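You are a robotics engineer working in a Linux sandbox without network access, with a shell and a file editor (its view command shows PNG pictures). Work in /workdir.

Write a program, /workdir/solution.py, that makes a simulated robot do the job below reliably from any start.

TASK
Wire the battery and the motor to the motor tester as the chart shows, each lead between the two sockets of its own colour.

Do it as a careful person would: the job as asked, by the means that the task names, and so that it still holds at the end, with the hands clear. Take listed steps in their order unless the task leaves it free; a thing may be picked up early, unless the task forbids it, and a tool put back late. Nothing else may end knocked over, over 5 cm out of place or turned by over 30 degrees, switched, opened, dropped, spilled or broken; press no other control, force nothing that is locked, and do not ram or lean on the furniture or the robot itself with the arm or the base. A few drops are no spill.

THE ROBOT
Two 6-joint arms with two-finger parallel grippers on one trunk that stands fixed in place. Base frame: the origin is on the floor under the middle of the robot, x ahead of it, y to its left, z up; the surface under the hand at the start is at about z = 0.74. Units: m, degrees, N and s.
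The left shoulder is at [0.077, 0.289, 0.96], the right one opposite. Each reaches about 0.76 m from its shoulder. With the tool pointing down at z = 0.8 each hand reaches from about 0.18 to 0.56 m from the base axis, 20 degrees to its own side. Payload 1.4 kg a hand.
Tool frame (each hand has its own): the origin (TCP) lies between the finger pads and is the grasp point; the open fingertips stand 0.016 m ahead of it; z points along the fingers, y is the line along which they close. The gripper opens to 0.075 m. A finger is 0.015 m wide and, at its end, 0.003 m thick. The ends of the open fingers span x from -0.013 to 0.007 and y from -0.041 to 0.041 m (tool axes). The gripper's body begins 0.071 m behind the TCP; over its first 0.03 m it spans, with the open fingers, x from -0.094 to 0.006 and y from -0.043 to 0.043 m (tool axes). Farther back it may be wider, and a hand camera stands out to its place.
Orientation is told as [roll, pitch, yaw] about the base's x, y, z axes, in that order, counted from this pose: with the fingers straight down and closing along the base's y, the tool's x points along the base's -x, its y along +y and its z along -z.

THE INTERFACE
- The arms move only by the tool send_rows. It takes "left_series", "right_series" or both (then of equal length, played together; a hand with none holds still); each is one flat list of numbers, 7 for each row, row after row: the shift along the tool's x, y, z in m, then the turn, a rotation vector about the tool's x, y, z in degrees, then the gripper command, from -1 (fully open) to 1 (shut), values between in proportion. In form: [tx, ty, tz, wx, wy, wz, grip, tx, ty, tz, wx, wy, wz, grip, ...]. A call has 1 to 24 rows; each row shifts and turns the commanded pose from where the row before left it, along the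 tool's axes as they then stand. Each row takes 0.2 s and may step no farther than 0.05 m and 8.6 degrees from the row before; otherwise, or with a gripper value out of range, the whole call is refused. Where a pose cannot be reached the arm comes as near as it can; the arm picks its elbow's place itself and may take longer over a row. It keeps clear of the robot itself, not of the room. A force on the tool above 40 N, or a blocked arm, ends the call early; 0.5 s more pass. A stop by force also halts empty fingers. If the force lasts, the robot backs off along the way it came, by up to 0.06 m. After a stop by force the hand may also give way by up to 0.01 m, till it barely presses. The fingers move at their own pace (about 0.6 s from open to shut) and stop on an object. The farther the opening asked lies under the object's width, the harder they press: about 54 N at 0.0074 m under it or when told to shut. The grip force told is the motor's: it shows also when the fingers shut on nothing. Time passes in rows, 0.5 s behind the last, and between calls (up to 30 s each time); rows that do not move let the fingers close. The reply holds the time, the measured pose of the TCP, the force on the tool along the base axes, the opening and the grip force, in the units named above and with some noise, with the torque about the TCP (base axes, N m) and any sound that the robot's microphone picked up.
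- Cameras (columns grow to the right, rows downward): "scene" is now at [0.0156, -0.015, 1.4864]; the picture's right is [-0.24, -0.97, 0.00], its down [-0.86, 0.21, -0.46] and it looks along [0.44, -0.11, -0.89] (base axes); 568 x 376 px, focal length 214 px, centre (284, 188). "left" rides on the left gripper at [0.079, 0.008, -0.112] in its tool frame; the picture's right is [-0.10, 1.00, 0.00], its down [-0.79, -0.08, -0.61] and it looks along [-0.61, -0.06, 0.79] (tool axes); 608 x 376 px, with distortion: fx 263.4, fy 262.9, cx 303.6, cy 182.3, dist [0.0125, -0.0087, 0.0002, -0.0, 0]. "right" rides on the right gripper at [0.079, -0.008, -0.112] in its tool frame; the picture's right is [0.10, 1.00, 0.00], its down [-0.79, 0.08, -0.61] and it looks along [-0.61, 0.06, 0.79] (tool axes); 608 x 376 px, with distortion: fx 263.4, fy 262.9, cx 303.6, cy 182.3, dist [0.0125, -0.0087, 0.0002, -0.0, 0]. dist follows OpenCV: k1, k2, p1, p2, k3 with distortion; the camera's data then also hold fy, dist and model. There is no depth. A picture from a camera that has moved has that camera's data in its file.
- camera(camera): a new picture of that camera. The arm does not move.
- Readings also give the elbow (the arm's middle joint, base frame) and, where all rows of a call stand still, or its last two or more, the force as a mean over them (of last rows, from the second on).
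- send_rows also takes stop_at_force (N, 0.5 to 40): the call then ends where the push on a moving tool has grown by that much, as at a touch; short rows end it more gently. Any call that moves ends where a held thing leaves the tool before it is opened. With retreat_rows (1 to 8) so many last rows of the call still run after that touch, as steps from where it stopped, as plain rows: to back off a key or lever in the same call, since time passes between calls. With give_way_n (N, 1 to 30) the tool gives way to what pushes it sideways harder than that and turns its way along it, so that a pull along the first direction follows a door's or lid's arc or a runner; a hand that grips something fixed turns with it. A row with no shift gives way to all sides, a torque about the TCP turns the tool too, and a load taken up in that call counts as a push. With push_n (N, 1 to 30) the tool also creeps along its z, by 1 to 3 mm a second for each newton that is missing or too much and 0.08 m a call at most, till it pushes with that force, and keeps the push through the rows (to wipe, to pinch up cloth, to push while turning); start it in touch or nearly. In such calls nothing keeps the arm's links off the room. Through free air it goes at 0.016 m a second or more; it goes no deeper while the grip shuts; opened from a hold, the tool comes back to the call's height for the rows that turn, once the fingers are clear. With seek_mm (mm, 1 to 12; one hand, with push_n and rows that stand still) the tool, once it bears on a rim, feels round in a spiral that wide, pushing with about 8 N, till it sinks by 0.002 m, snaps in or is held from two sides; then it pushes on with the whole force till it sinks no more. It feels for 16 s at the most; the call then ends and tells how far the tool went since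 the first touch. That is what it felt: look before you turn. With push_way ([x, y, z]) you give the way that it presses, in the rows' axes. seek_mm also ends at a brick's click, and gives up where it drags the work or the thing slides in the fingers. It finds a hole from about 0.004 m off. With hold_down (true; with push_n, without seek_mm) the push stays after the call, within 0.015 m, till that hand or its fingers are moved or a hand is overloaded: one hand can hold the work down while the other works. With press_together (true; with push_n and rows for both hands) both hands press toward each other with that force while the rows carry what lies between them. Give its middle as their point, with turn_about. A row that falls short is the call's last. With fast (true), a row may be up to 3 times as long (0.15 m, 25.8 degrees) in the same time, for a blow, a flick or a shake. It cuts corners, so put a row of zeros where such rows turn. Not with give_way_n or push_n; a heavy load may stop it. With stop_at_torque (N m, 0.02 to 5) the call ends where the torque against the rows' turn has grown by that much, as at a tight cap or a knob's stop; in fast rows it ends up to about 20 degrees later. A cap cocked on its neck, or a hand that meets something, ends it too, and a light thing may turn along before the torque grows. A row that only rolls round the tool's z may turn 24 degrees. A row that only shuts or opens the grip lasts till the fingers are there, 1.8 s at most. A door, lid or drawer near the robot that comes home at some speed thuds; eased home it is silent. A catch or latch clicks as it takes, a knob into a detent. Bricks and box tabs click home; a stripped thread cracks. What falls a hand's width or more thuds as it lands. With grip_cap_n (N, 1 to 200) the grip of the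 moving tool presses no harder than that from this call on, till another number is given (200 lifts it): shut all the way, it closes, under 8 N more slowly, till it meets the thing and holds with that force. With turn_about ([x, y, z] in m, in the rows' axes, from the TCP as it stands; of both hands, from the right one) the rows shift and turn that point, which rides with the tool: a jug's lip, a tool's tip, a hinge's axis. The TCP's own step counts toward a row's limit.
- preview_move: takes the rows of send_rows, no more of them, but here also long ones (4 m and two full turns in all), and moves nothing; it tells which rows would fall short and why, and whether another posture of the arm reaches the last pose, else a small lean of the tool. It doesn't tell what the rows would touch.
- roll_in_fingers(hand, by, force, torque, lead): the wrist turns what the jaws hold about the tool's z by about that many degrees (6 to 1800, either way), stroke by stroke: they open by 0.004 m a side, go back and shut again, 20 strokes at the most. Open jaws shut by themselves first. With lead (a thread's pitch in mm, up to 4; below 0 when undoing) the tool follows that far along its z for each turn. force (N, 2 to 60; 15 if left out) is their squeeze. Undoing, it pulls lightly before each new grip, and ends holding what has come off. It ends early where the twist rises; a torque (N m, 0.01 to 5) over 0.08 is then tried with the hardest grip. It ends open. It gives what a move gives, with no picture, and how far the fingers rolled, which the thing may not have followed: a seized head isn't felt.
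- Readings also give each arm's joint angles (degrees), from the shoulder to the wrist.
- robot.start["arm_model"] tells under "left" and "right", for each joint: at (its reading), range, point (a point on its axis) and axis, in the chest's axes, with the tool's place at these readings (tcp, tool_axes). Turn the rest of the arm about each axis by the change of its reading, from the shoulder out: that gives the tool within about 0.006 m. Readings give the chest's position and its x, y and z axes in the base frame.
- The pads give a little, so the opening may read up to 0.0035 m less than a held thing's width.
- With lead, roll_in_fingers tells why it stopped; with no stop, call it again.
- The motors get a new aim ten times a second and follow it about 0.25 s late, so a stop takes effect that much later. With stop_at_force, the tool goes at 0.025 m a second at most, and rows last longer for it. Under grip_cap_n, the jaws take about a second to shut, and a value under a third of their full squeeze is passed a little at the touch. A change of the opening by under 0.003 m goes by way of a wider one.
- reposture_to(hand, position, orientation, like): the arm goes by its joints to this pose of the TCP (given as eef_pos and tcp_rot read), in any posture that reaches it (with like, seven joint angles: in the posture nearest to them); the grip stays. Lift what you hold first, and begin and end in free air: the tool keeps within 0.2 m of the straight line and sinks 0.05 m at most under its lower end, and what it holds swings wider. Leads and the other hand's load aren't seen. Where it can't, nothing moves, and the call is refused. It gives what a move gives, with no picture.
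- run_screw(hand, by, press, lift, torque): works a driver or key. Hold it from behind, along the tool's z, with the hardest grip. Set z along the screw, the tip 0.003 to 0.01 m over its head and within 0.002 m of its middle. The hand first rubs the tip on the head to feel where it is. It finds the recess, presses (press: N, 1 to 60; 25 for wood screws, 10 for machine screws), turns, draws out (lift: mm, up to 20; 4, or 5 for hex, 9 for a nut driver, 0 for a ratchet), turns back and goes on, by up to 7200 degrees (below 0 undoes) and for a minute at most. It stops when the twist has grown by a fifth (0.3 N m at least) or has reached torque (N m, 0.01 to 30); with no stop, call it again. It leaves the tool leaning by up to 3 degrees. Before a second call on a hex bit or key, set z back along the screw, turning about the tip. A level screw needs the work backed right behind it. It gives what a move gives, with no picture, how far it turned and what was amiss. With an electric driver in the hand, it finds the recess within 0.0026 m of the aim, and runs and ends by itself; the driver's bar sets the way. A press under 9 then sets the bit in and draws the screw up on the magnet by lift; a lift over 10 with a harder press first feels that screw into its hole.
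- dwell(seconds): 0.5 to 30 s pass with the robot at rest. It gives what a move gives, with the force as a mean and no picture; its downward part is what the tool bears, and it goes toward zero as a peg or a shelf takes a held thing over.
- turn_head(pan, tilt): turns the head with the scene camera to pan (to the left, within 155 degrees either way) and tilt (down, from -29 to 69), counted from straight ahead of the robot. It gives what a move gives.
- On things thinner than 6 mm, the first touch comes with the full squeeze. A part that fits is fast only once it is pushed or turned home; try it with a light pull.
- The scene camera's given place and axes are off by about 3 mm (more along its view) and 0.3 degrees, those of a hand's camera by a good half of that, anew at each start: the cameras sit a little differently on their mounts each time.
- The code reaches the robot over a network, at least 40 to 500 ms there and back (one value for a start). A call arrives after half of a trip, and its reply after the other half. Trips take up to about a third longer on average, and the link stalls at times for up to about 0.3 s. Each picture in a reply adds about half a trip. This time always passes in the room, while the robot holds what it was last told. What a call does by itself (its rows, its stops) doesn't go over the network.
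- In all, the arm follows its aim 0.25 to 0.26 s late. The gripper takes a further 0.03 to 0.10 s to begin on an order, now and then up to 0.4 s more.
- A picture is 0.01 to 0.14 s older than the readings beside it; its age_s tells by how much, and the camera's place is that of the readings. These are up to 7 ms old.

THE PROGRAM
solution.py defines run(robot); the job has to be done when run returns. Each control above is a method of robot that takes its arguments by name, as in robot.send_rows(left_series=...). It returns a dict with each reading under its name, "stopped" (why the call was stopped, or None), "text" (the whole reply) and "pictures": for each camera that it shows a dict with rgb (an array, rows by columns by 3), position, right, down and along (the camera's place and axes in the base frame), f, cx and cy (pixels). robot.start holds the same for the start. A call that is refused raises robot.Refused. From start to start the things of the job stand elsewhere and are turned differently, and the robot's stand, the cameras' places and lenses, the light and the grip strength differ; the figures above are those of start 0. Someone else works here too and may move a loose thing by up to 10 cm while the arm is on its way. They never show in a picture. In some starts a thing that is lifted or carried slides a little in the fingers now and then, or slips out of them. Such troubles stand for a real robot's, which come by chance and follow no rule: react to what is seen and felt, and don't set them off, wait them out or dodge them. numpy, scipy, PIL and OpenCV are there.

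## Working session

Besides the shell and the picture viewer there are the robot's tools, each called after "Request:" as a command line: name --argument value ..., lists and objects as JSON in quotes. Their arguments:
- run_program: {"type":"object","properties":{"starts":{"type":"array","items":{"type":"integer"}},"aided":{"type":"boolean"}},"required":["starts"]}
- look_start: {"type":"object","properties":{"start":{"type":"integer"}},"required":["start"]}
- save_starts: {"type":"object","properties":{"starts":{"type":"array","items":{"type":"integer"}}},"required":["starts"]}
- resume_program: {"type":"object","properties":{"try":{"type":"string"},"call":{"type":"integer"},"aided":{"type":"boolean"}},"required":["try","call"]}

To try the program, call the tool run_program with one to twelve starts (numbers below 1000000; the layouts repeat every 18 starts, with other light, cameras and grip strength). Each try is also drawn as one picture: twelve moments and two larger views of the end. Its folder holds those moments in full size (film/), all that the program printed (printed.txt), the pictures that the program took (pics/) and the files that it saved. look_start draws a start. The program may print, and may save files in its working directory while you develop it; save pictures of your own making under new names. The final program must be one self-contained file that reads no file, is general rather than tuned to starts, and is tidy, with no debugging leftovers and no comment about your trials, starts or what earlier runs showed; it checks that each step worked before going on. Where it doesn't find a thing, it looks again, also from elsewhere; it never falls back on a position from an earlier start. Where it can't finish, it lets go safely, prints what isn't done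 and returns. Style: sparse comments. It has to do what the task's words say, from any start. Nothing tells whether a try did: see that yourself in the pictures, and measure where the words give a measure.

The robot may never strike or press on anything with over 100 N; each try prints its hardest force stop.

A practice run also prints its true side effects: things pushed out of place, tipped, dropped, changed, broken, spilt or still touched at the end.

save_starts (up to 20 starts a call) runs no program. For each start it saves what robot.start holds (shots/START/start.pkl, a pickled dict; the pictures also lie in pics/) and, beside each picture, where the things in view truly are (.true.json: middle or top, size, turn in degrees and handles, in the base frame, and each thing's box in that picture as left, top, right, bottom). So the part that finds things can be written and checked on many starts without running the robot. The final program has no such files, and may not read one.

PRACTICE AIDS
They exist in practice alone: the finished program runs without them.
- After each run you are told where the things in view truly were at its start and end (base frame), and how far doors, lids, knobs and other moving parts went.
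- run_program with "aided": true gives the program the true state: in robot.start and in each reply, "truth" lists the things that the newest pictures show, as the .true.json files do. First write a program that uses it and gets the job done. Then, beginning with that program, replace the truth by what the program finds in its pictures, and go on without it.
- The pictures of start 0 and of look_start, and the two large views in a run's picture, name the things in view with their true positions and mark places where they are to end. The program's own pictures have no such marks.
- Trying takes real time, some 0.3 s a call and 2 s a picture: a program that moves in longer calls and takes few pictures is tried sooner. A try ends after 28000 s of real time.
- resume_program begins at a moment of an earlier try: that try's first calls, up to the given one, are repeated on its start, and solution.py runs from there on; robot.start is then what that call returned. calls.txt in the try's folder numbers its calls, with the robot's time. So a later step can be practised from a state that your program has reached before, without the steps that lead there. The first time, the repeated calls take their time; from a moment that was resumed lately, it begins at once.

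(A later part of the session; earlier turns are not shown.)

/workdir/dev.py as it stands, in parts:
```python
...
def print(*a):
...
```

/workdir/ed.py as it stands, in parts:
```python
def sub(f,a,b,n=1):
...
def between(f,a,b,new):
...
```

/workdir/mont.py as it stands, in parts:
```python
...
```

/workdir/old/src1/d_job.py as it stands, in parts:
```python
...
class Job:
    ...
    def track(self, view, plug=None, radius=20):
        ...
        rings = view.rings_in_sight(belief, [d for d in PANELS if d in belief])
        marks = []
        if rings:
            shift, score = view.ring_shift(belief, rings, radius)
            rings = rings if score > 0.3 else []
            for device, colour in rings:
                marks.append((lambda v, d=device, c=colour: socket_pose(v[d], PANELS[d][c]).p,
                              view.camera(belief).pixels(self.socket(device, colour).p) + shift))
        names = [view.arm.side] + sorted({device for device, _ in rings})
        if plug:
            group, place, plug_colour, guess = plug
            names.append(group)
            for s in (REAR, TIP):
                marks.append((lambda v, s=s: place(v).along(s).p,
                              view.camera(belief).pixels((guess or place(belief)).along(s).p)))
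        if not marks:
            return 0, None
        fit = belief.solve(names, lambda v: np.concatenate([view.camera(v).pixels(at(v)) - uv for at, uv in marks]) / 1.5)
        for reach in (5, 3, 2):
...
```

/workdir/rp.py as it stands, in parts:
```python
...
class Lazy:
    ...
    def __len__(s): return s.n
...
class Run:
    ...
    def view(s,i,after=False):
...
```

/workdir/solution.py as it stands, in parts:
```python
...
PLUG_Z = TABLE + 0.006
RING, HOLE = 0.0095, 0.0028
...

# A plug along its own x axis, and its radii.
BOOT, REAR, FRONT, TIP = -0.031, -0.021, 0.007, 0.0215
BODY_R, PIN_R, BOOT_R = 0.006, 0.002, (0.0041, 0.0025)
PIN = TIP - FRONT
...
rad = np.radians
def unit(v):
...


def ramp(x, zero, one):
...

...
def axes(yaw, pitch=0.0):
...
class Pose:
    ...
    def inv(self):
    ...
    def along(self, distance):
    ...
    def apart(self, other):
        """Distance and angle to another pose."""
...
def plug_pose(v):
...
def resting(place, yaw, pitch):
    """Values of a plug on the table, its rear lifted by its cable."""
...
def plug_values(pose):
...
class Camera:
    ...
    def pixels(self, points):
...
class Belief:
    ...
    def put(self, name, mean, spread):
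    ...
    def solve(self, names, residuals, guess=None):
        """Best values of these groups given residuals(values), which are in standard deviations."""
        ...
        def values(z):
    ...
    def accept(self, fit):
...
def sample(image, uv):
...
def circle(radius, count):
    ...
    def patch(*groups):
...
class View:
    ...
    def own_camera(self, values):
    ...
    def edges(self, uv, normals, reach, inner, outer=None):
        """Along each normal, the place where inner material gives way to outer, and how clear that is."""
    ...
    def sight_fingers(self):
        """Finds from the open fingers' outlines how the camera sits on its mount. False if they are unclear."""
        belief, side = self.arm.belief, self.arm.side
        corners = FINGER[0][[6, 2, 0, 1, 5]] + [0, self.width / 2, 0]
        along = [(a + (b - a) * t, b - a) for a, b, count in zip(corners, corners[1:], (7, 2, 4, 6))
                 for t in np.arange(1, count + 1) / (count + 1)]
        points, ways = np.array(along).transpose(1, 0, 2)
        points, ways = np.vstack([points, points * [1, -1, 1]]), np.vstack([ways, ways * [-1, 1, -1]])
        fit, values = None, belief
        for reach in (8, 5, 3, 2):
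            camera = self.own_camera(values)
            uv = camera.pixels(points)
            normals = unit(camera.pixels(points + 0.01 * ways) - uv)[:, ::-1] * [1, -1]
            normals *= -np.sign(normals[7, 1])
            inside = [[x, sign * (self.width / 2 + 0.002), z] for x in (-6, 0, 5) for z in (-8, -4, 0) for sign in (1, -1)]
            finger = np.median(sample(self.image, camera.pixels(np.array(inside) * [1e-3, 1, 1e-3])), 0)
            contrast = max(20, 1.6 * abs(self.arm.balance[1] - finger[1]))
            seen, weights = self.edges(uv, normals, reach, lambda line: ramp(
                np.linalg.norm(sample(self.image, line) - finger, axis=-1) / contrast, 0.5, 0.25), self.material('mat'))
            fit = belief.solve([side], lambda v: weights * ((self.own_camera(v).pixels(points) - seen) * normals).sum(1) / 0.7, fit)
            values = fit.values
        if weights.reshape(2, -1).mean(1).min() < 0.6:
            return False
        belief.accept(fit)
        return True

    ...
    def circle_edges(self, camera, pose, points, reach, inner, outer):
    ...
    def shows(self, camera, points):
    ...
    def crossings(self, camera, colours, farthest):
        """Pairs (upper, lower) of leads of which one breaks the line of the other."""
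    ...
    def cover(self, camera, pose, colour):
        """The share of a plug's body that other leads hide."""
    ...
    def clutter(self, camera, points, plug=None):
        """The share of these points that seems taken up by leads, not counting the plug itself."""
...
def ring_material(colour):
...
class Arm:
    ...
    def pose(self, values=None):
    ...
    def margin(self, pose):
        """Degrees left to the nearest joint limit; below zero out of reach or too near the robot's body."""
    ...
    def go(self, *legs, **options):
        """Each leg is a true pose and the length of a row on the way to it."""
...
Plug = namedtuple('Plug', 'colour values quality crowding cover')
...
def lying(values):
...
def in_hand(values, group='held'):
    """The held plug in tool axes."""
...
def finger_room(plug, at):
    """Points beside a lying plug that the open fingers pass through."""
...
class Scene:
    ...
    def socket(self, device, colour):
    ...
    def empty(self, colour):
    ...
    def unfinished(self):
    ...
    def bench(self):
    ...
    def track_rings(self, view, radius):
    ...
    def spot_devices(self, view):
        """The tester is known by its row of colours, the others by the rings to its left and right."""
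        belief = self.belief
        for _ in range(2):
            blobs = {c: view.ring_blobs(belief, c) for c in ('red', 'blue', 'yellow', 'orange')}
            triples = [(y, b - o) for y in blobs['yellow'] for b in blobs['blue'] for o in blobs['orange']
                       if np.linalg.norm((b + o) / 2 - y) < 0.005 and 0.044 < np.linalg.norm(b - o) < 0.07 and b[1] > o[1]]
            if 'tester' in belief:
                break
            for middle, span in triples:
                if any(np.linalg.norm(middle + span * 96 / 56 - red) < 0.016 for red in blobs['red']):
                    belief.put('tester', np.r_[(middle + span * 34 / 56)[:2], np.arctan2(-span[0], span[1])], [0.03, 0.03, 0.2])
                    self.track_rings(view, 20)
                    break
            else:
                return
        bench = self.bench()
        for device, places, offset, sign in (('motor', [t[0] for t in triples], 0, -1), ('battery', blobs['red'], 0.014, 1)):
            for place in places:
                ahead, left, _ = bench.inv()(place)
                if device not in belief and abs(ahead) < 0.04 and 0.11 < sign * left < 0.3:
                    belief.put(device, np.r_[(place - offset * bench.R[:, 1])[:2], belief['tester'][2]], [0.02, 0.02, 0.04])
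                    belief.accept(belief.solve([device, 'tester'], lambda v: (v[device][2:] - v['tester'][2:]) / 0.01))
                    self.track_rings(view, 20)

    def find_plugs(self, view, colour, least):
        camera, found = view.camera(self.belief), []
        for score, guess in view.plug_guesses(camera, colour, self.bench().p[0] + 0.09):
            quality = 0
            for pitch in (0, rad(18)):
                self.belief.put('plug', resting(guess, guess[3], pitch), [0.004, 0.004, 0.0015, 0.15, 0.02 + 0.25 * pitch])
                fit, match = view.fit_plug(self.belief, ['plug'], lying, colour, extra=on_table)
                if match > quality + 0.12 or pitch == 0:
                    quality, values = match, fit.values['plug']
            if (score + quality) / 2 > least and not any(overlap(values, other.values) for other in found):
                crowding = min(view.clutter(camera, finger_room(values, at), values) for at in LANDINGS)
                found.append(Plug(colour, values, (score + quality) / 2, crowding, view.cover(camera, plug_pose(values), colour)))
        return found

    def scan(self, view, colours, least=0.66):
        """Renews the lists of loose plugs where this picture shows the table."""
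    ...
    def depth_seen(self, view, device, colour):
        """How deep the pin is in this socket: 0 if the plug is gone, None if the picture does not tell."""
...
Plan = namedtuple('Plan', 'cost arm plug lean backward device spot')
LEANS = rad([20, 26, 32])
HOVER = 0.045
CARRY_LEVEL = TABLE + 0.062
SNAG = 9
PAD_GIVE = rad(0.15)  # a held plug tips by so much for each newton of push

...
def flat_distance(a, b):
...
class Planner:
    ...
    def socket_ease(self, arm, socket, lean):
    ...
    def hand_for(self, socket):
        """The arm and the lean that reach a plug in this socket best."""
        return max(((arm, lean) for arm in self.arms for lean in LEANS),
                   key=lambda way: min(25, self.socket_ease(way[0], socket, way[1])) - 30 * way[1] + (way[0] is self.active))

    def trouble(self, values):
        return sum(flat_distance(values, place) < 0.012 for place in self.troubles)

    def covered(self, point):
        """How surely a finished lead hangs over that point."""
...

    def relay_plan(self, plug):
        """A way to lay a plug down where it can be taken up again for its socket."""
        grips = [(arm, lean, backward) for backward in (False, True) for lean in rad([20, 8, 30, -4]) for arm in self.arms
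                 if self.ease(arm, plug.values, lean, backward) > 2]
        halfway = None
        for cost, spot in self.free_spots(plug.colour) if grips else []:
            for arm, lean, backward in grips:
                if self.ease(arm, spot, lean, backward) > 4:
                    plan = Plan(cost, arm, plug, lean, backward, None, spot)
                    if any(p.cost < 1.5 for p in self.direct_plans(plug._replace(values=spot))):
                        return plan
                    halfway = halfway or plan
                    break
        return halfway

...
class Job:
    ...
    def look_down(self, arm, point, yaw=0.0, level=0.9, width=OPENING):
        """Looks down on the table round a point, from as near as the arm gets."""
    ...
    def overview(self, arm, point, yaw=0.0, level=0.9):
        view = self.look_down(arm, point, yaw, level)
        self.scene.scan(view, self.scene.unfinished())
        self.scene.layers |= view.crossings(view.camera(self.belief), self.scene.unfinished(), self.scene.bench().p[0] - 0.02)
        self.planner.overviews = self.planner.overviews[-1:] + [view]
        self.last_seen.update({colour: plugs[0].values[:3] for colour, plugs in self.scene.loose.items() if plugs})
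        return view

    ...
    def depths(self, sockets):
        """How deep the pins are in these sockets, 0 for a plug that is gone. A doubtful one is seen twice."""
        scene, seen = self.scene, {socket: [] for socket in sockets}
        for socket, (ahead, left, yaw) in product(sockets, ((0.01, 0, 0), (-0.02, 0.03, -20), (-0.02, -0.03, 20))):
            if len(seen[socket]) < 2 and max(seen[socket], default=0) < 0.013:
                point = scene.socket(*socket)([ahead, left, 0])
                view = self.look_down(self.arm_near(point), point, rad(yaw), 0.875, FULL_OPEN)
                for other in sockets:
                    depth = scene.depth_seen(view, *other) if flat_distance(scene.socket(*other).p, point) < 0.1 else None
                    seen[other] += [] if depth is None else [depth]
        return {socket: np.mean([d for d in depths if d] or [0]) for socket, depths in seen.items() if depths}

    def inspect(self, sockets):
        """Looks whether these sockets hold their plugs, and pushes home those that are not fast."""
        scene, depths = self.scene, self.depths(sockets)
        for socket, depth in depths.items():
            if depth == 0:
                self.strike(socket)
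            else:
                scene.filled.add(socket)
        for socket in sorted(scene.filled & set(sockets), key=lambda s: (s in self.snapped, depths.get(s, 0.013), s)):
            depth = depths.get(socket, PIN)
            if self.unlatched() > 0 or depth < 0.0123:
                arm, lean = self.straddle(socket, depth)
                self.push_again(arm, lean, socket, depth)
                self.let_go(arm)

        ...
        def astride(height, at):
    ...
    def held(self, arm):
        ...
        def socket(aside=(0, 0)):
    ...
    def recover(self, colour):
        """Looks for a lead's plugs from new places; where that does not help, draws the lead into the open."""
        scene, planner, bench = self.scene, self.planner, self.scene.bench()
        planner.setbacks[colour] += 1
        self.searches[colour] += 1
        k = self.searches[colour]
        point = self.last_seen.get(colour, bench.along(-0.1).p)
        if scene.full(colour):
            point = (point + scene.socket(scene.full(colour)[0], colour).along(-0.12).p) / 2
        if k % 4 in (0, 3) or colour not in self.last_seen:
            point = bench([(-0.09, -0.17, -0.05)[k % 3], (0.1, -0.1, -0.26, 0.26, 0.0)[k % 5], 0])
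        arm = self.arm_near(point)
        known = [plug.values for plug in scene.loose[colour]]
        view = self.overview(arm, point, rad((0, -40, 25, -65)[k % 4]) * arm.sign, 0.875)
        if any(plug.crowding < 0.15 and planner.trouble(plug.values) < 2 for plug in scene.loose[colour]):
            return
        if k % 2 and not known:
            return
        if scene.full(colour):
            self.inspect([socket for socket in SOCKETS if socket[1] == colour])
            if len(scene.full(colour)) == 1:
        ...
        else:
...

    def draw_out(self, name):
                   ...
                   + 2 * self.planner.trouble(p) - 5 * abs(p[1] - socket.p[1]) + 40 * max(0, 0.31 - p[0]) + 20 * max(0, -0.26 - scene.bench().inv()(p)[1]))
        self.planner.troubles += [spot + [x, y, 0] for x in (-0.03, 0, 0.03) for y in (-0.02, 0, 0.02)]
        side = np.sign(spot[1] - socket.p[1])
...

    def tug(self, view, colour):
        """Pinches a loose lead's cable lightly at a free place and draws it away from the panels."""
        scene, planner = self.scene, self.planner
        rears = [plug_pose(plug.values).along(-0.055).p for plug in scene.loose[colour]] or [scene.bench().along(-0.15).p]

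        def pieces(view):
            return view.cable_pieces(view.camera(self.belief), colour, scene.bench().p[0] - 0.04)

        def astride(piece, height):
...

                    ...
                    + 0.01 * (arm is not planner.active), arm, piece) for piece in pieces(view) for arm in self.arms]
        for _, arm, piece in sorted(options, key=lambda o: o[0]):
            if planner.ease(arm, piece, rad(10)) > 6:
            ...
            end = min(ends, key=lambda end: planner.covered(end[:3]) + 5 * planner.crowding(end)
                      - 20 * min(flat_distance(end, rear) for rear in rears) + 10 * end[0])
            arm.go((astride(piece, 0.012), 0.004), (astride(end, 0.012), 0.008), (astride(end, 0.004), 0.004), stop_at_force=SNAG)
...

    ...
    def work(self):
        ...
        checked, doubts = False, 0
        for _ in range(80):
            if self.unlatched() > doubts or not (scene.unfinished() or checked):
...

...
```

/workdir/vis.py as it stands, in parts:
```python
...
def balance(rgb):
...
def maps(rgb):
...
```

```bash
cd /workdir; mkdir -p old/src5; cp src/*.py old/src5/; cat src/*.py > /tmp/all.py; python3 - <<'E'
import ast,re,collections
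src=open('/tmp/all.py').read()
t=ast.parse(src)
names=collections.Counter(re.findall(r'[A-Za-z_]\w*',src))
for n in ast.walk(t):
    if isinstance(n,(ast.FunctionDef,ast.ClassDef)) and names[n.name]<2:print('unused def',n.name)
    if isinstance(n,ast.Name) and isinstance(n.ctx,ast.Store) and names[n.id]<2:print('unused name',n.id)
    if isinstance(n,ast.Attribute) and isinstance(n.ctx,ast.Store) and names[n.attr]<2:print('unused attr',n.attr)
for f in ast.walk(t):
    if isinstance(f,ast.FunctionDef):
        st={n.id for n in ast.walk(f) if isinstance(n,ast.Name) and isinstance(n.ctx,ast.Store)}|{a.arg for a in f.args.args}
        ld={n.id for n in ast.walk(f) if isinstance(n,ast.Name) and isinstance(n.ctx,ast.Load)}
        if st-ld-{'_','self'}:print(f.name,st-ld-{'_','self'})
print([(i+1,len(l)) for i,l in enumerate(src.split('\n')) if len(l)>120].__len__(),[(i+1,len(l)) for i,l in enumerate(src.split('\n')) if len(l)>130])
E
cat ed.py; sed -n '/^#244 p56 t=514/,/^#290 p67 t=625/p' runs/016_start0/trace.txt | cut -c1-170 | head -30
```

```text
unused def run
unused def __matmul__
unused def __call__
unused def __contains__
unused def __getitem__
35 [(474, 132), (638, 135), (1102, 131), (1586, 155)]
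def sub(f,a,b,n=1):
    f=f if '.' in f else __import__('glob').glob('src/%s_*.py'%f)[0]
    s=open(f).read();assert s.count(a)==1 or (n==0 and s.count(a)),(f,s.count(a),a);open(f,'w').write(s.replace(a,b))
def between(f,a,b,new):
    f=f if '.' in f else __import__('glob').glob('src/%s_*.py'%f)[0]
    s=open(f).read();assert s.count(a)==1,(f,s.count(a),a);i=s.index(a);k=s.index(b,i+1) if b else len(s);open(f,'w').write(s[:i]+new+s[k:])
#244 p56 t=514 RECOVER orange ora[390 112 746 y77 t90] ora[481 -102 770 y0 t91]
    #247 p57 scan right bla(426 193 y1 q0.89 c0.00 v0.00) bla(426 241 y1 q0.83 c0.00 v0.00) ora(377 110 y76 q0.77 c0.17 v0.17)
#247 p57 t=518 INSPECT 2
    #249 p58 depth tester orange 13.6
    #251 p59 depth motor orange 0.0
    #253 p60 depth motor orange 0.0
#253 p60 DRAW_OUT ('tester', 'orange') ora[390 112 746 y77 t90] ora[481 -102 770 y0 t91]
    #260 p62 soft w 11.9
    #261 p62 close True h 24.7 w 10.9
    #262 p62 push -7 from [14.9  1.2 -1.7] depth 11.0 [ 8.2  3.7 -2.8] [9.3, 1.6, 0.1]
      #263 right ['heard: pop'] [2.4, 1.5, 0.3]
    #263 p62 push -10 from [ 8.2  3.7 -2.8] depth -34.6 [-38.6  -7.1 -13.5] [2.4, 1.5, 0.3]
    #271 p63 watch far q1.00 (14 0 -16.1 y-0 p20.4) w 10.9 world (424 -108 765.4 y-1 p0.8) ora[361 -161 746 y258 t90] ora[436 -104 766 y0 t89]
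    #273 p64 watch near q0.75 (14 0 -16.1 y-0 p20.3) w 10.9 world (447 -106 771.6 y-0 p-0.5) ora[363 -160 746 y250 t90] ora[459 -101 772 y0 t90]
    #275 p65 watch near q0.70 (14 0 -16.0 y-0 p20.3) w 10.9 world (449 -106 770.6 y-0 p-0.4) ora[363 -160 746 y249 t90] ora[461 -102 771 y0 t90]
    #277 p65 push 4 from [-1.9  0.5  0.5] depth 7.2 [ 8.8 -0.6  0.3] [-2.0, 0.5, 1.2]
      #278 right ['heard: snap'] [-11.3, -0.5, -3.6]
    #278 p65 push 13 from [ 8.8 -0.6  0.3] depth 15.5 [20.7 -2.   1.8] [-11.3, -0.5, -3.6]
    #279 p65 push 16 from [20.7 -2.   1.8] depth 15.2 [21.6 -2.3  2.9] [-11.2, 1.4, 0.7]
    #280 p65 push 0 from [21.6 -2.3  2.9] depth 16.3 [16.3  1.2 -0.2] [0.1, -0.5, -2.8]
    #280 p65 IN ('tester', 'orange') ora[366 -162 746 y243 t90] ora[481 -102 770 y0 t90]
    #286 p66 scan right bla(426 193 y1 q0.89 c0.00 v0.00) bla(426 241 y1 q0.83 c0.00 v0.00) ora(353 -165 y-118 q0.87 c0.00 v0.00)
#286 p66 draw done ora[366 -162 746 y243 t90] ora[481 -102 770 y0 t90]
#286 p66 t=614 PLAN left orange (353 -165 745.9 y-118 p-0.3) lean 20  None RELAY (385 4 746.0 y0 p0.0) cost 2.5 ora[366 -162 746 y243 t90] ora[481 -102 770 y0 t90]
    #290 p67 scan left ora(347 -170 y-117 q0.71 c0.22 v0.32)
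    #290 p67 follow True (348 -169 746.0 y-118 p0.4)
    #290 p67 PICK FAILED h 41.9 ora[366 -162 746 y243 t90] ora[481 -102 770 y0 t90]
#290 p67 t=625 PLAN left black (426 193 746.0 y1 p0.2) lean 20  battery  cost 0.0 bla[438 244 746 y1 t90]
```

```bash
cd /workdir; awk 'length>120 {print FILENAME":"FNR": "$0}' src/*.py
```

```text
src/a_geom.py:24: BOXES = [('battery', 0.0, 0.03, 0.036, 0.048), ('battery', 0.03, 0.11, 0.052, 0.055), ('tester', 0.0, 0.09, 0.085, 0.048),
src/b_vision.py:77:     found = [f for f in found if f[2] != 'rear' or abs(f[0] @ side) > BOOT_R[0] + (0.0005 if eye[0] > -0.06 else -0.0002)]
src/b_vision.py:111:             patch((np.linspace(-20, 6, 6), (-9, 9)), ((boot - 3, boot - 8), (-6, 6)), ((max(pin, 17) + 2,), (-4.5, 4.5))),
src/b_vision.py:208:             inside = [[x, sign * (self.width / 2 + 0.002), z] for x in (-6, 0, 5) for z in (-8, -4, 0) for sign in (1, -1)]
src/b_vision.py:213:             fit = belief.solve([side], lambda v: weights * ((self.own_camera(v).pixels(points) - seen) * normals).sum(1) / 0.7, fit)
src/b_vision.py:256:             found.append(self.circle_edges(camera, pose, circle(HOLE, 10), min(reach, 2.5), lambda uv: 1 - ring(uv), ring))
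src/b_vision.py:288:             inside = sample(self.maps[ring_material(colour)] * self.free, camera.pixels(pose(circle(0.0076, 12))) + shifts)
src/b_vision.py:296:         count, _, stats, middles = cv2.connectedComponentsWithStats(((self.maps[colour] * self.free) > 0.5).astype(np.uint8))
src/b_vision.py:301:             if np.linalg.norm(pose.p - camera.pose.p) < 0.55 and 0.45 * area < stats[k, 4] < 1.8 * area and around > 0.75:
src/b_vision.py:377:         uv = camera.pixels(pose([[s, 0, 0] + t * side for s in np.linspace(REAR, FRONT, 15) for t in np.linspace(-0.0045, 0.0045, 5)]))
src/c_arm.py:67:         count = int(max(1, np.ceil(np.linalg.norm(shift) / step), np.ceil(np.linalg.norm(spin) / min(rad(7), 6 * step))))
src/d_scene.py:94:         names, seen = [view.arm.side] + sorted({device for device, _ in rings}), middles(belief) + shift * (score > 0.15)
src/d_scene.py:112:                        if np.linalg.norm((b + o) / 2 - y) < 0.005 and 0.044 < np.linalg.norm(b - o) < 0.07 and b[1] > o[1]]
src/d_scene.py:117:                     belief.put('tester', np.r_[(middle + span * 34 / 56)[:2], np.arctan2(-span[0], span[1])], [0.03, 0.03, 0.2])
src/d_scene.py:123:         for device, places, offset, sign in (('motor', [t[0] for t in triples], 0, -1), ('battery', blobs['red'], 0.014, 1)):
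src/d_scene.py:127:                     belief.put(device, np.r_[(place - offset * bench.R[:, 1])[:2], belief['tester'][2]], [0.02, 0.02, 0.04])
src/d_scene.py:136:                 self.belief.put('plug', resting(guess, guess[3], pitch), [0.004, 0.004, 0.0015, 0.15, 0.02 + 0.25 * pitch])
src/d_scene.py:142:                 found.append(Plug(colour, values, (score + quality) / 2, crowding, view.cover(camera, plug_pose(values), colour)))
src/d_scene.py:163:         if socket.apart(camera.pose)[0] > 0.29 or not view.shows(camera, np.vstack([body, socket.along(-0.04).p])).all():
src/e_job.py:49:                    key=lambda way: min(25, self.socket_ease(way[0], socket, way[1])) - 30 * way[1] + (way[0] is self.active))
src/e_job.py:88:         grips = [(arm, lean, backward) for backward in (False, True) for lean in rad([20, 8, 30, -4]) for arm in self.arms
src/e_job.py:107:                 ways = [abs(plug.values[1] - scene.socket(device, a).p[1]) for plug in scene.loose[a] for device in scene.empty(a)]
src/e_job.py:133:                 cost = base + 8 * plug.crowding + 5 * plug.cover + 3 * (1 - plug.quality) + 2 * self.trouble(plug.values)
src/e_job.py:185:         self.scene.layers |= view.crossings(view.camera(self.belief), self.scene.unfinished(), self.scene.bench().p[0] - 0.02)
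src/e_job.py:199:         for x, y, z, lean in ((0.34, 0.06, 0.91, 28), (0.40, 0.16, 0.86, 32), (0.30, -0.04, 0.88, 30), (0.46, 0.08, 0.9, 24)):
src/e_job.py:226:                     depth = scene.depth_seen(view, *other) if flat_distance(scene.socket(*other).p, point) < 0.1 else None
src/e_job.py:283:             turned = plug_values(lying(belief) @ Pose([REAR + FRONT, 0, 0], axes(np.pi))) if plan.backward else belief['plug']
src/e_job.py:402:             reached = (plug_pose(spot) for _, spot in spots if arm.margin(plug_pose(spot) @ in_hand(self.belief).inv()) > 4)
src/e_job.py:430:         """Pushes in several ways until the plug snaps in, then to the very end, and eases off. Gives the pin's depth."""
src/e_job.py:588:         spots = [socket([ahead, left, 0]) for ahead in (-0.11, -0.14, -0.17, -0.19) for left in np.arange(-0.16, 0.17, 0.02)
src/e_job.py:590:         spot = min(spots, key=lambda p: 3 * self.planner.covered(p) + 5 * self.planner.crowding(np.r_[p[:2], PLUG_Z, 0, 0])
src/e_job.py:591:                    + 2 * self.planner.trouble(p) - 5 * abs(p[1] - socket.p[1]) + 40 * max(0, 0.31 - p[0]) + 20 * max(0, -0.26 - scene.bench().inv()(p)[1]))
src/e_job.py:605:         rears = [plug_pose(plug.values).along(-0.055).p for plug in scene.loose[colour]] or [scene.bench().along(-0.15).p]
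src/e_job.py:613:         options = [(min(flat_distance(piece, rear) for rear in rears) + 0.02 * abs(piece[3]) + 0.05 * planner.trouble(piece)
src/e_job.py:633:             arm.go((astride(piece, 0.012), 0.004), (astride(end, 0.012), 0.008), (astride(end, 0.004), 0.004), stop_at_force=SNAG)
```

```bash
cd /workdir; cat > e6.py <<'E'
from ed import *
between('a',"BOXES = [","\n# A plug along","""BOXES = [
    ('battery', 0.0, 0.03, 0.036, 0.048), ('battery', 0.03, 0.11, 0.052, 0.055),
    ('tester', 0.0, 0.09, 0.085, 0.048),
    ('motor', 0.0, 0.03, 0.05, 0.048), ('motor', 0.025, 0.13, 0.035, 0.095),
]
""")
sub('b',"""    found = [f for f in found if f[2] != 'rear' or abs(f[0] @ side) > BOOT_R[0] + (0.0005 if eye[0] > -0.06 else -0.0002)]
""","""    neck = BOOT_R[0] + (0.0005 if eye[0] > -0.06 else -0.0002)
    found = [f for f in found if f[2] != 'rear' or abs(f[0] @ side) > neck]
""")
sub('b',"""            patch((np.linspace(-20, 6, 6), (-9, 9)), ((boot - 3, boot - 8), (-6, 6)), ((max(pin, 17) + 2,), (-4.5, 4.5))),
            patch(((-40, -44, -48), (-3, 0, 3))), patch(((26, 30, 34), (-3, 0, 3))))""","""            patch((np.linspace(-20, 6, 6), (-9, 9)), ((boot - 3, boot - 8), (-6, 6)),
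                  ((max(pin, 17) + 2,), (-4.5, 4.5))),
            patch(((-40, -44, -48), (-3, 0, 3))),
            patch(((26, 30, 34), (-3, 0, 3))))""")
between('b',"        fit, values = None, belief\n        for reach in (8, 5, 3, 2):","        if weights.reshape(2, -1)","""        inside = np.array(list(product((-0.006, 0, 0.005), (1, -1), (-0.008, -0.004, 0))))
        inside[:, 1] *= self.width / 2 + 0.002

        def on_finger(line):
            return ramp(np.linalg.norm(sample(self.image, line) - finger, axis=-1) / contrast, 0.5, 0.25)

        def residuals(values):
            return weights * ((self.own_camera(values).pixels(points) - seen) * normals).sum(1) / 0.7

        fit = None
        for reach in (8, 5, 3, 2):
            camera = self.own_camera(fit.values if fit else belief)
            uv = camera.pixels(points)
            normals = unit(camera.pixels(points + 0.01 * ways) - uv)[:, ::-1] * [1, -1]
            normals *= -np.sign(normals[7, 1])
            finger = np.median(sample(self.image, camera.pixels(inside)), 0)
            contrast = max(20, 1.6 * abs(self.arm.balance[1] - finger[1]))
            seen, weights = self.edges(uv, normals, reach, on_finger, self.material('mat'))
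            fit = belief.solve([side], residuals, fit)
""")
sub('b',"""            found.append(self.circle_edges(camera, pose, circle(HOLE, 10), min(reach, 2.5), lambda uv: 1 - ring(uv), ring))""",
"""            hole = circle(HOLE, 10)
            found.append(self.circle_edges(camera, pose, hole, min(reach, 2.5), lambda uv: 1 - ring(uv), ring))""")
sub('b',"""            inside = sample(self.maps[ring_material(colour)] * self.free, camera.pixels(pose(circle(0.0076, 12))) + shifts)
            around = sample(self.maps['panel'] * self.free, camera.pixels(pose(circle(0.0122, 12))) + shifts)
""","""            inside, around = (sample(self.maps[material] * self.free, camera.pixels(pose(circle(r, 12))) + shifts)
                              for material, r in ((ring_material(colour), 0.0076), ('panel', 0.0122)))
""")
sub('b',"""        count, _, stats, middles = cv2.connectedComponentsWithStats(((self.maps[colour] * self.free) > 0.5).astype(np.uint8))
""","""        patches = (self.maps[colour] * self.free > 0.5).astype(np.uint8)
        count, _, stats, middles = cv2.connectedComponentsWithStats(patches)
""")
sub('b',"if np.linalg.norm(pose.p - camera.pose.p) < 0.55 and 0.45 * area","if pose.apart(camera.pose)[0] < 0.55 and 0.45 * area")
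sub('b',"""        uv = camera.pixels(pose([[s, 0, 0] + t * side for s in np.linspace(REAR, FRONT, 15) for t in np.linspace(-0.0045, 0.0045, 5)]))
""","""        body = [[s, 0, 0] + t * side for s in np.linspace(REAR, FRONT, 15) for t in np.linspace(-0.0045, 0.0045, 5)]
        uv = camera.pixels(pose(body))
""")
sub('c',"""        count = int(max(1, np.ceil(np.linalg.norm(shift) / step), np.ceil(np.linalg.norm(spin) / min(rad(7), 6 * step))))
""","""        count = int(np.ceil(max(1, np.linalg.norm(shift) / step, np.linalg.norm(spin) / min(rad(7), 6 * step))))
""")
sub('d',"""        names, seen = [view.arm.side] + sorted({device for device, _ in rings}), middles(belief) + shift * (score > 0.15)
""","""        names = [view.arm.side] + sorted({device for device, _ in rings})
        seen = middles(belief) + shift * (score > 0.15)
""")
between('d',"            triples = [(y, b - o)","            if 'tester' in belief:","""            triples = [(y, b - o) for y, b, o in product(blobs['yellow'], blobs['blue'], blobs['orange'])
                       if np.linalg.norm((b + o) / 2 - y) < 0.005 and 0.044 < np.linalg.norm(b - o) < 0.07
                       and b[1] > o[1]]
""")
sub('d',"""                    belief.put('tester', np.r_[(middle + span * 34 / 56)[:2], np.arctan2(-span[0], span[1])], [0.03, 0.03, 0.2])
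""","""                    panel = np.r_[(middle + span * 34 / 56)[:2], np.arctan2(-span[0], span[1])]
                    belief.put('tester', panel, [0.03, 0.03, 0.2])
""")
between('d',"        bench = self.bench()\n        for device, places","    def find_plugs","""        bench, yellows = self.bench(), [middle for middle, _ in triples]
        for device, places, offset, sign in (('motor', yellows, 0, -1), ('battery', blobs['red'], 0.014, 1)):
            for place in places:
                ahead, left, _ = bench.inv()(place)
                if device not in belief and abs(ahead) < 0.04 and 0.11 < sign * left < 0.3:
                    panel = np.r_[(place - offset * bench.R[:, 1])[:2], belief['tester'][2]]
                    belief.put(device, panel, [0.02, 0.02, 0.04])
                    parallel = belief.solve([device, 'tester'], lambda v: (v[device][2:] - v['tester'][2:]) / 0.01)
                    belief.accept(parallel)
                    self.track_rings(view, 20)

""")
sub('d',"""                self.belief.put('plug', resting(guess, guess[3], pitch), [0.004, 0.004, 0.0015, 0.15, 0.02 + 0.25 * pitch])
""","""                spread = [0.004, 0.004, 0.0015, 0.15, 0.02 + 0.25 * pitch]
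                self.belief.put('plug', resting(guess, guess[3], pitch), spread)
""")
sub('d',"""                found.append(Plug(colour, values, (score + quality) / 2, crowding, view.cover(camera, plug_pose(values), colour)))
""","""                cover = view.cover(camera, plug_pose(values), colour)
                found.append(Plug(colour, values, (score + quality) / 2, crowding, cover))
""")
sub('d',"""        if socket.apart(camera.pose)[0] > 0.29 or not view.shows(camera, np.vstack([body, socket.along(-0.04).p])).all():
""","""        in_view = view.shows(camera, np.vstack([body, socket.along(-0.04).p])).all()
        if not in_view or socket.apart(camera.pose)[0] > 0.29:
""")
between('e',"        return max(((arm, lean) for arm in self.arms for lean in LEANS),","    def trouble","""        def merit(arm, lean):
            return min(25, self.socket_ease(arm, socket, lean)) - 30 * lean + (arm is self.active)

        return max(product(self.arms, LEANS), key=lambda way: merit(*way))

""")
sub('e',"""        grips = [(arm, lean, backward) for backward in (False, True) for lean in rad([20, 8, 30, -4]) for arm in self.arms
                 if self.ease""","""        grips = [(arm, lean, backward) for backward, lean, arm in product((False, True), RELAY_LEANS, self.arms)
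                 if self.ease""")
sub('e',"LEANS = rad([20, 26, 32])\n","LEANS = rad([20, 26, 32])\nRELAY_LEANS = rad([20, 8, 30, -4])\n")
sub('e',"""                ways = [abs(plug.values[1] - scene.socket(device, a).p[1]) for plug in scene.loose[a] for device in scene.empty(a)]
""","""                ways = [abs(plug.values[1] - scene.socket(device, a).p[1])
                        for plug in scene.loose[a] for device in scene.empty(a)]
""")
sub('e',"""                cost = base + 8 * plug.crowding + 5 * plug.cover + 3 * (1 - plug.quality) + 2 * self.trouble(plug.values)
""","""                cost = base + 8 * plug.crowding + 5 * plug.cover + 3 * (1 - plug.quality)
                cost += 2 * self.trouble(plug.values)
""")
sub('e',"""        view = self.look_down(arm, point, yaw, level)
        self.scene.scan(view, self.scene.unfinished())
        self.scene.layers |= view.crossings(view.camera(self.belief), self.scene.unfinished(), self.scene.bench().p[0] - 0.02)
        self.planner.overviews = self.planner.overviews[-1:] + [view]
        self.last_seen.update({colour: plugs[0].values[:3] for colour, plugs in self.scene.loose.items() if plugs})
""","""        scene, view = self.scene, self.look_down(arm, point, yaw, level)
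        scene.scan(view, scene.unfinished())
        scene.layers |= view.crossings(view.camera(self.belief), scene.unfinished(), scene.bench().p[0] - 0.02)
        self.planner.overviews = self.planner.overviews[-1:] + [view]
        self.last_seen.update({colour: plugs[0].values[:3] for colour, plugs in scene.loose.items() if plugs})
""")
sub('e',"for x, y, z, lean in ((0.34, 0.06, 0.91, 28), (0.40, 0.16, 0.86, 32), (0.30, -0.04, 0.88, 30), (0.46, 0.08, 0.9, 24)):","for x, y, z, lean in LOOKOUTS:")
sub('e',"HOVER = 0.045\n","LOOKOUTS = ((0.34, 0.06, 0.91, 28), (0.40, 0.16, 0.86, 32), (0.30, -0.04, 0.88, 30), (0.46, 0.08, 0.9, 24))\nHOVER = 0.045\n")
sub('e',"""                    depth = scene.depth_seen(view, *other) if flat_distance(scene.socket(*other).p, point) < 0.1 else None
                    seen[other] += [] if depth is None else [depth]
""","""                    if flat_distance(scene.socket(*other).p, point) < 0.1:
                        depth = scene.depth_seen(view, *other)
                        seen[other] += [] if depth is None else [depth]
""")
sub('e',"max(seen[socket], default=0) < 0.013:","max(seen[socket], default=0) < HOME + 0.0005:")
sub('e',"depths.get(s, 0.013), s)","depths.get(s, HOME), s)")
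sub('e',"depth < 0.0123:","depth < HOME:")
sub('e',"SNAG = 9\n","HOME = PIN - 0.0015  # a pin seen less deep than this is pushed again\nSNAG = 9\n")
sub('e',"""            turned = plug_values(lying(belief) @ Pose([REAR + FRONT, 0, 0], axes(np.pi))) if plan.backward else belief['plug']
            return view.clutter(view.camera(belief), finger_room(turned, at), belief['plug'])
""","""            turned = plug_values(lying(belief) @ Pose([REAR + FRONT, 0, 0], axes(np.pi)))
            room = finger_room(turned if plan.backward else belief['plug'], at)
            return view.clutter(view.camera(belief), room, belief['plug'])
""")
sub('e',"""            reached = (plug_pose(spot) for _, spot in spots if arm.margin(plug_pose(spot) @ in_hand(self.belief).inv()) > 4)
            spot = next(reached, self.held(arm))
""","""            poses = (plug_pose(spot) for _, spot in spots)
            spot = next((pose for pose in poses if arm.margin(pose @ in_hand(self.belief).inv()) > 4), self.held(arm))
""")
sub('e','''"""Pushes in several ways until the plug snaps in, then to the very end, and eases off. Gives the pin's depth."""''','''"""Pushes in several ways until the plug snaps in, then to the very end, and eases off. Gives the depth."""''')
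between('e',"        spots = [socket([ahead, left, 0]) for ahead in (-0.11","        self.planner.troubles += [spot","        spot = self.planner.open_place(socket)\n")
sub('e',"    def relay_plan(self, plug):",'''    def open_place(self, socket):
        """Where the far plug of a lead from this socket would lie most freely."""
        def cost(p):
            crowding = self.crowding(np.r_[p[:2], PLUG_Z, 0, 0])
            outside = 40 * max(0, 0.31 - p[0]) + 20 * max(0, -0.26 - self.scene.bench().inv()(p)[1])
            return 3 * self.covered(p) + 5 * crowding + 2 * self.trouble(p) - 5 * abs(p[1] - socket.p[1]) + outside

        grid = product((-0.11, -0.14, -0.17, -0.19), np.arange(-0.16, 0.17, 0.02))
        return min((socket([ahead, left, 0]) for ahead, left in grid if np.hypot(ahead + 0.04, left) < 0.17), key=cost)

    def relay_plan(self, plug):''')
sub('e',"""        scene, planner = self.scene, self.planner
        rears = [plug_pose(plug.values).along(-0.055).p for plug in scene.loose[colour]] or [scene.bench().along(-0.15).p]
""","""        scene, planner, bench = self.scene, self.planner, self.scene.bench()
        rears = [plug_pose(plug.values).along(-0.055).p for plug in scene.loose[colour]] or [bench.along(-0.15).p]
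""")
sub('e',"colour, scene.bench().p[0] - 0.04)","colour, bench.p[0] - 0.04)")
between('e',"        options = [(min(flat_distance(piece, rear)","        for _, arm, piece in sorted(options","""        def from_plugs(piece):
            return min(flat_distance(piece, rear) for rear in rears)

        options = [(from_plugs(piece) + 0.02 * abs(piece[3]) + 0.05 * planner.trouble(piece)
                    + 0.01 * (arm is not planner.active), arm, piece) for piece in pieces(view) for arm in self.arms]
""")
sub('e',"- 20 * min(flat_distance(end, rear) for rear in rears) + 10 * end[0])","- 20 * from_plugs(end) + 10 * end[0])")
sub('e',"""            arm.go((astride(piece, 0.012), 0.004), (astride(end, 0.012), 0.008), (astride(end, 0.004), 0.004), stop_at_force=SNAG)
""","""            arm.go((astride(piece, 0.012), 0.004), (astride(end, 0.012), 0.008), (astride(end, 0.004), 0.004),
                   stop_at_force=SNAG)
""")
sub('e',"for _ in range(80):","for _ in range(120):")
E
python3 e6.py; awk 'length>120 {print FILENAME":"FNR": "$0}' src/*.py; cat src/*.py dev.py > solution.py; python3 - <<'E'
import importlib.util,sys,types,glob,numpy as np
sys.path.insert(0,'.')
import rp
from rp import *
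O=types.ModuleType('O');exec(''.join(open(f).read() for f in sorted(glob.glob('old/src5/*.py'))),O.__dict__)
N=rp.S
for M in (O,N):
    rp.S=M
    R=Run('016_start6')
    v=R.view(0);print(v.sight_fingers(),R.job.belief['left'][12:]*1e3)
    v=R.view(1);R.job.scene.spot_devices(v);print({d:R.job.belief[d] for d in M.PANELS if d in R.job.belief})
    v=R.view(9);R.job.scene.track_rings(v,20);R.job.scene.scan(v,M.COLOURS);print([(p.colour,np.round(p.values,4),round(p.cover,3)) for c in M.COLOURS for p in R.job.scene.loose[c]][:3])
E
```

```text
False [0. 0. 0.]
{}
[('red', array([ 0.389 ,  0.0338,  0.746 , -0.3243,  0.0064]), np.float32(0.0)), ('red', array([ 0.4037,  0.0794,  0.746 , -0.3293, -0.0017]), np.float32(0.0)), ('black', array([ 0.4399,  0.2564,  0.7459, -0.6325,  0.006 ]), np.float32(0.0))]
False [0. 0. 0.]
{}
[('red', array([ 0.389 ,  0.0338,  0.746 , -0.3243,  0.0064]), np.float32(0.0)), ('red', array([ 0.4037,  0.0794,  0.746 , -0.3293, -0.0017]), np.float32(0.0)), ('black', array([ 0.4399,  0.2564,  0.7459, -0.6325,  0.006 ]), np.float32(0.0))]
```

```bash
cd /workdir; grep -h fingers runs/016_start*/trace.txt | awk '{print $2,$4}' | sort | uniq -c; python3 - <<'E'
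import sys,types,glob,numpy as np
sys.path.insert(0,'.')
import rp
from rp import *
O=types.ModuleType('O');exec(''.join(open(f).read() for f in sorted(glob.glob('old/src5/*.py'))),O.__dict__)
N=rp.S
for M in (O,N):
    rp.S=M
    R=Run('016_start0')
    v=R.view(0);print(v.sight_fingers(),R.job.belief['left'][12:]*1e3)
    v=R.view(1);R.job.scene.spot_devices(v);print({d:R.job.belief[d] for d in M.PANELS if d in R.job.belief})
E
```

```text
      5 p0 False
      7 p0 True
      1 p1 False
      4 p1 True
      1 p2 False
      2 p2 True
      1 p3 True
      1 p4 False
      5 p4 True
      1 p5 False
      2 p5 True
      1 p6 False
      1 p6 True
True [-0.4088  1.093  -0.1854]
{'battery': array([ 0.4813,  0.1265, -0.0183]), 'tester': array([ 0.4778, -0.048 , -0.0202]), 'motor': array([ 0.4744, -0.2239, -0.0239])}
True [-0.4088  1.093  -0.1854]
{'battery': array([ 0.4813,  0.1265, -0.0183]), 'tester': array([ 0.4778, -0.048 , -0.0202]), 'motor': array([ 0.4744, -0.2239, -0.0239])}
```

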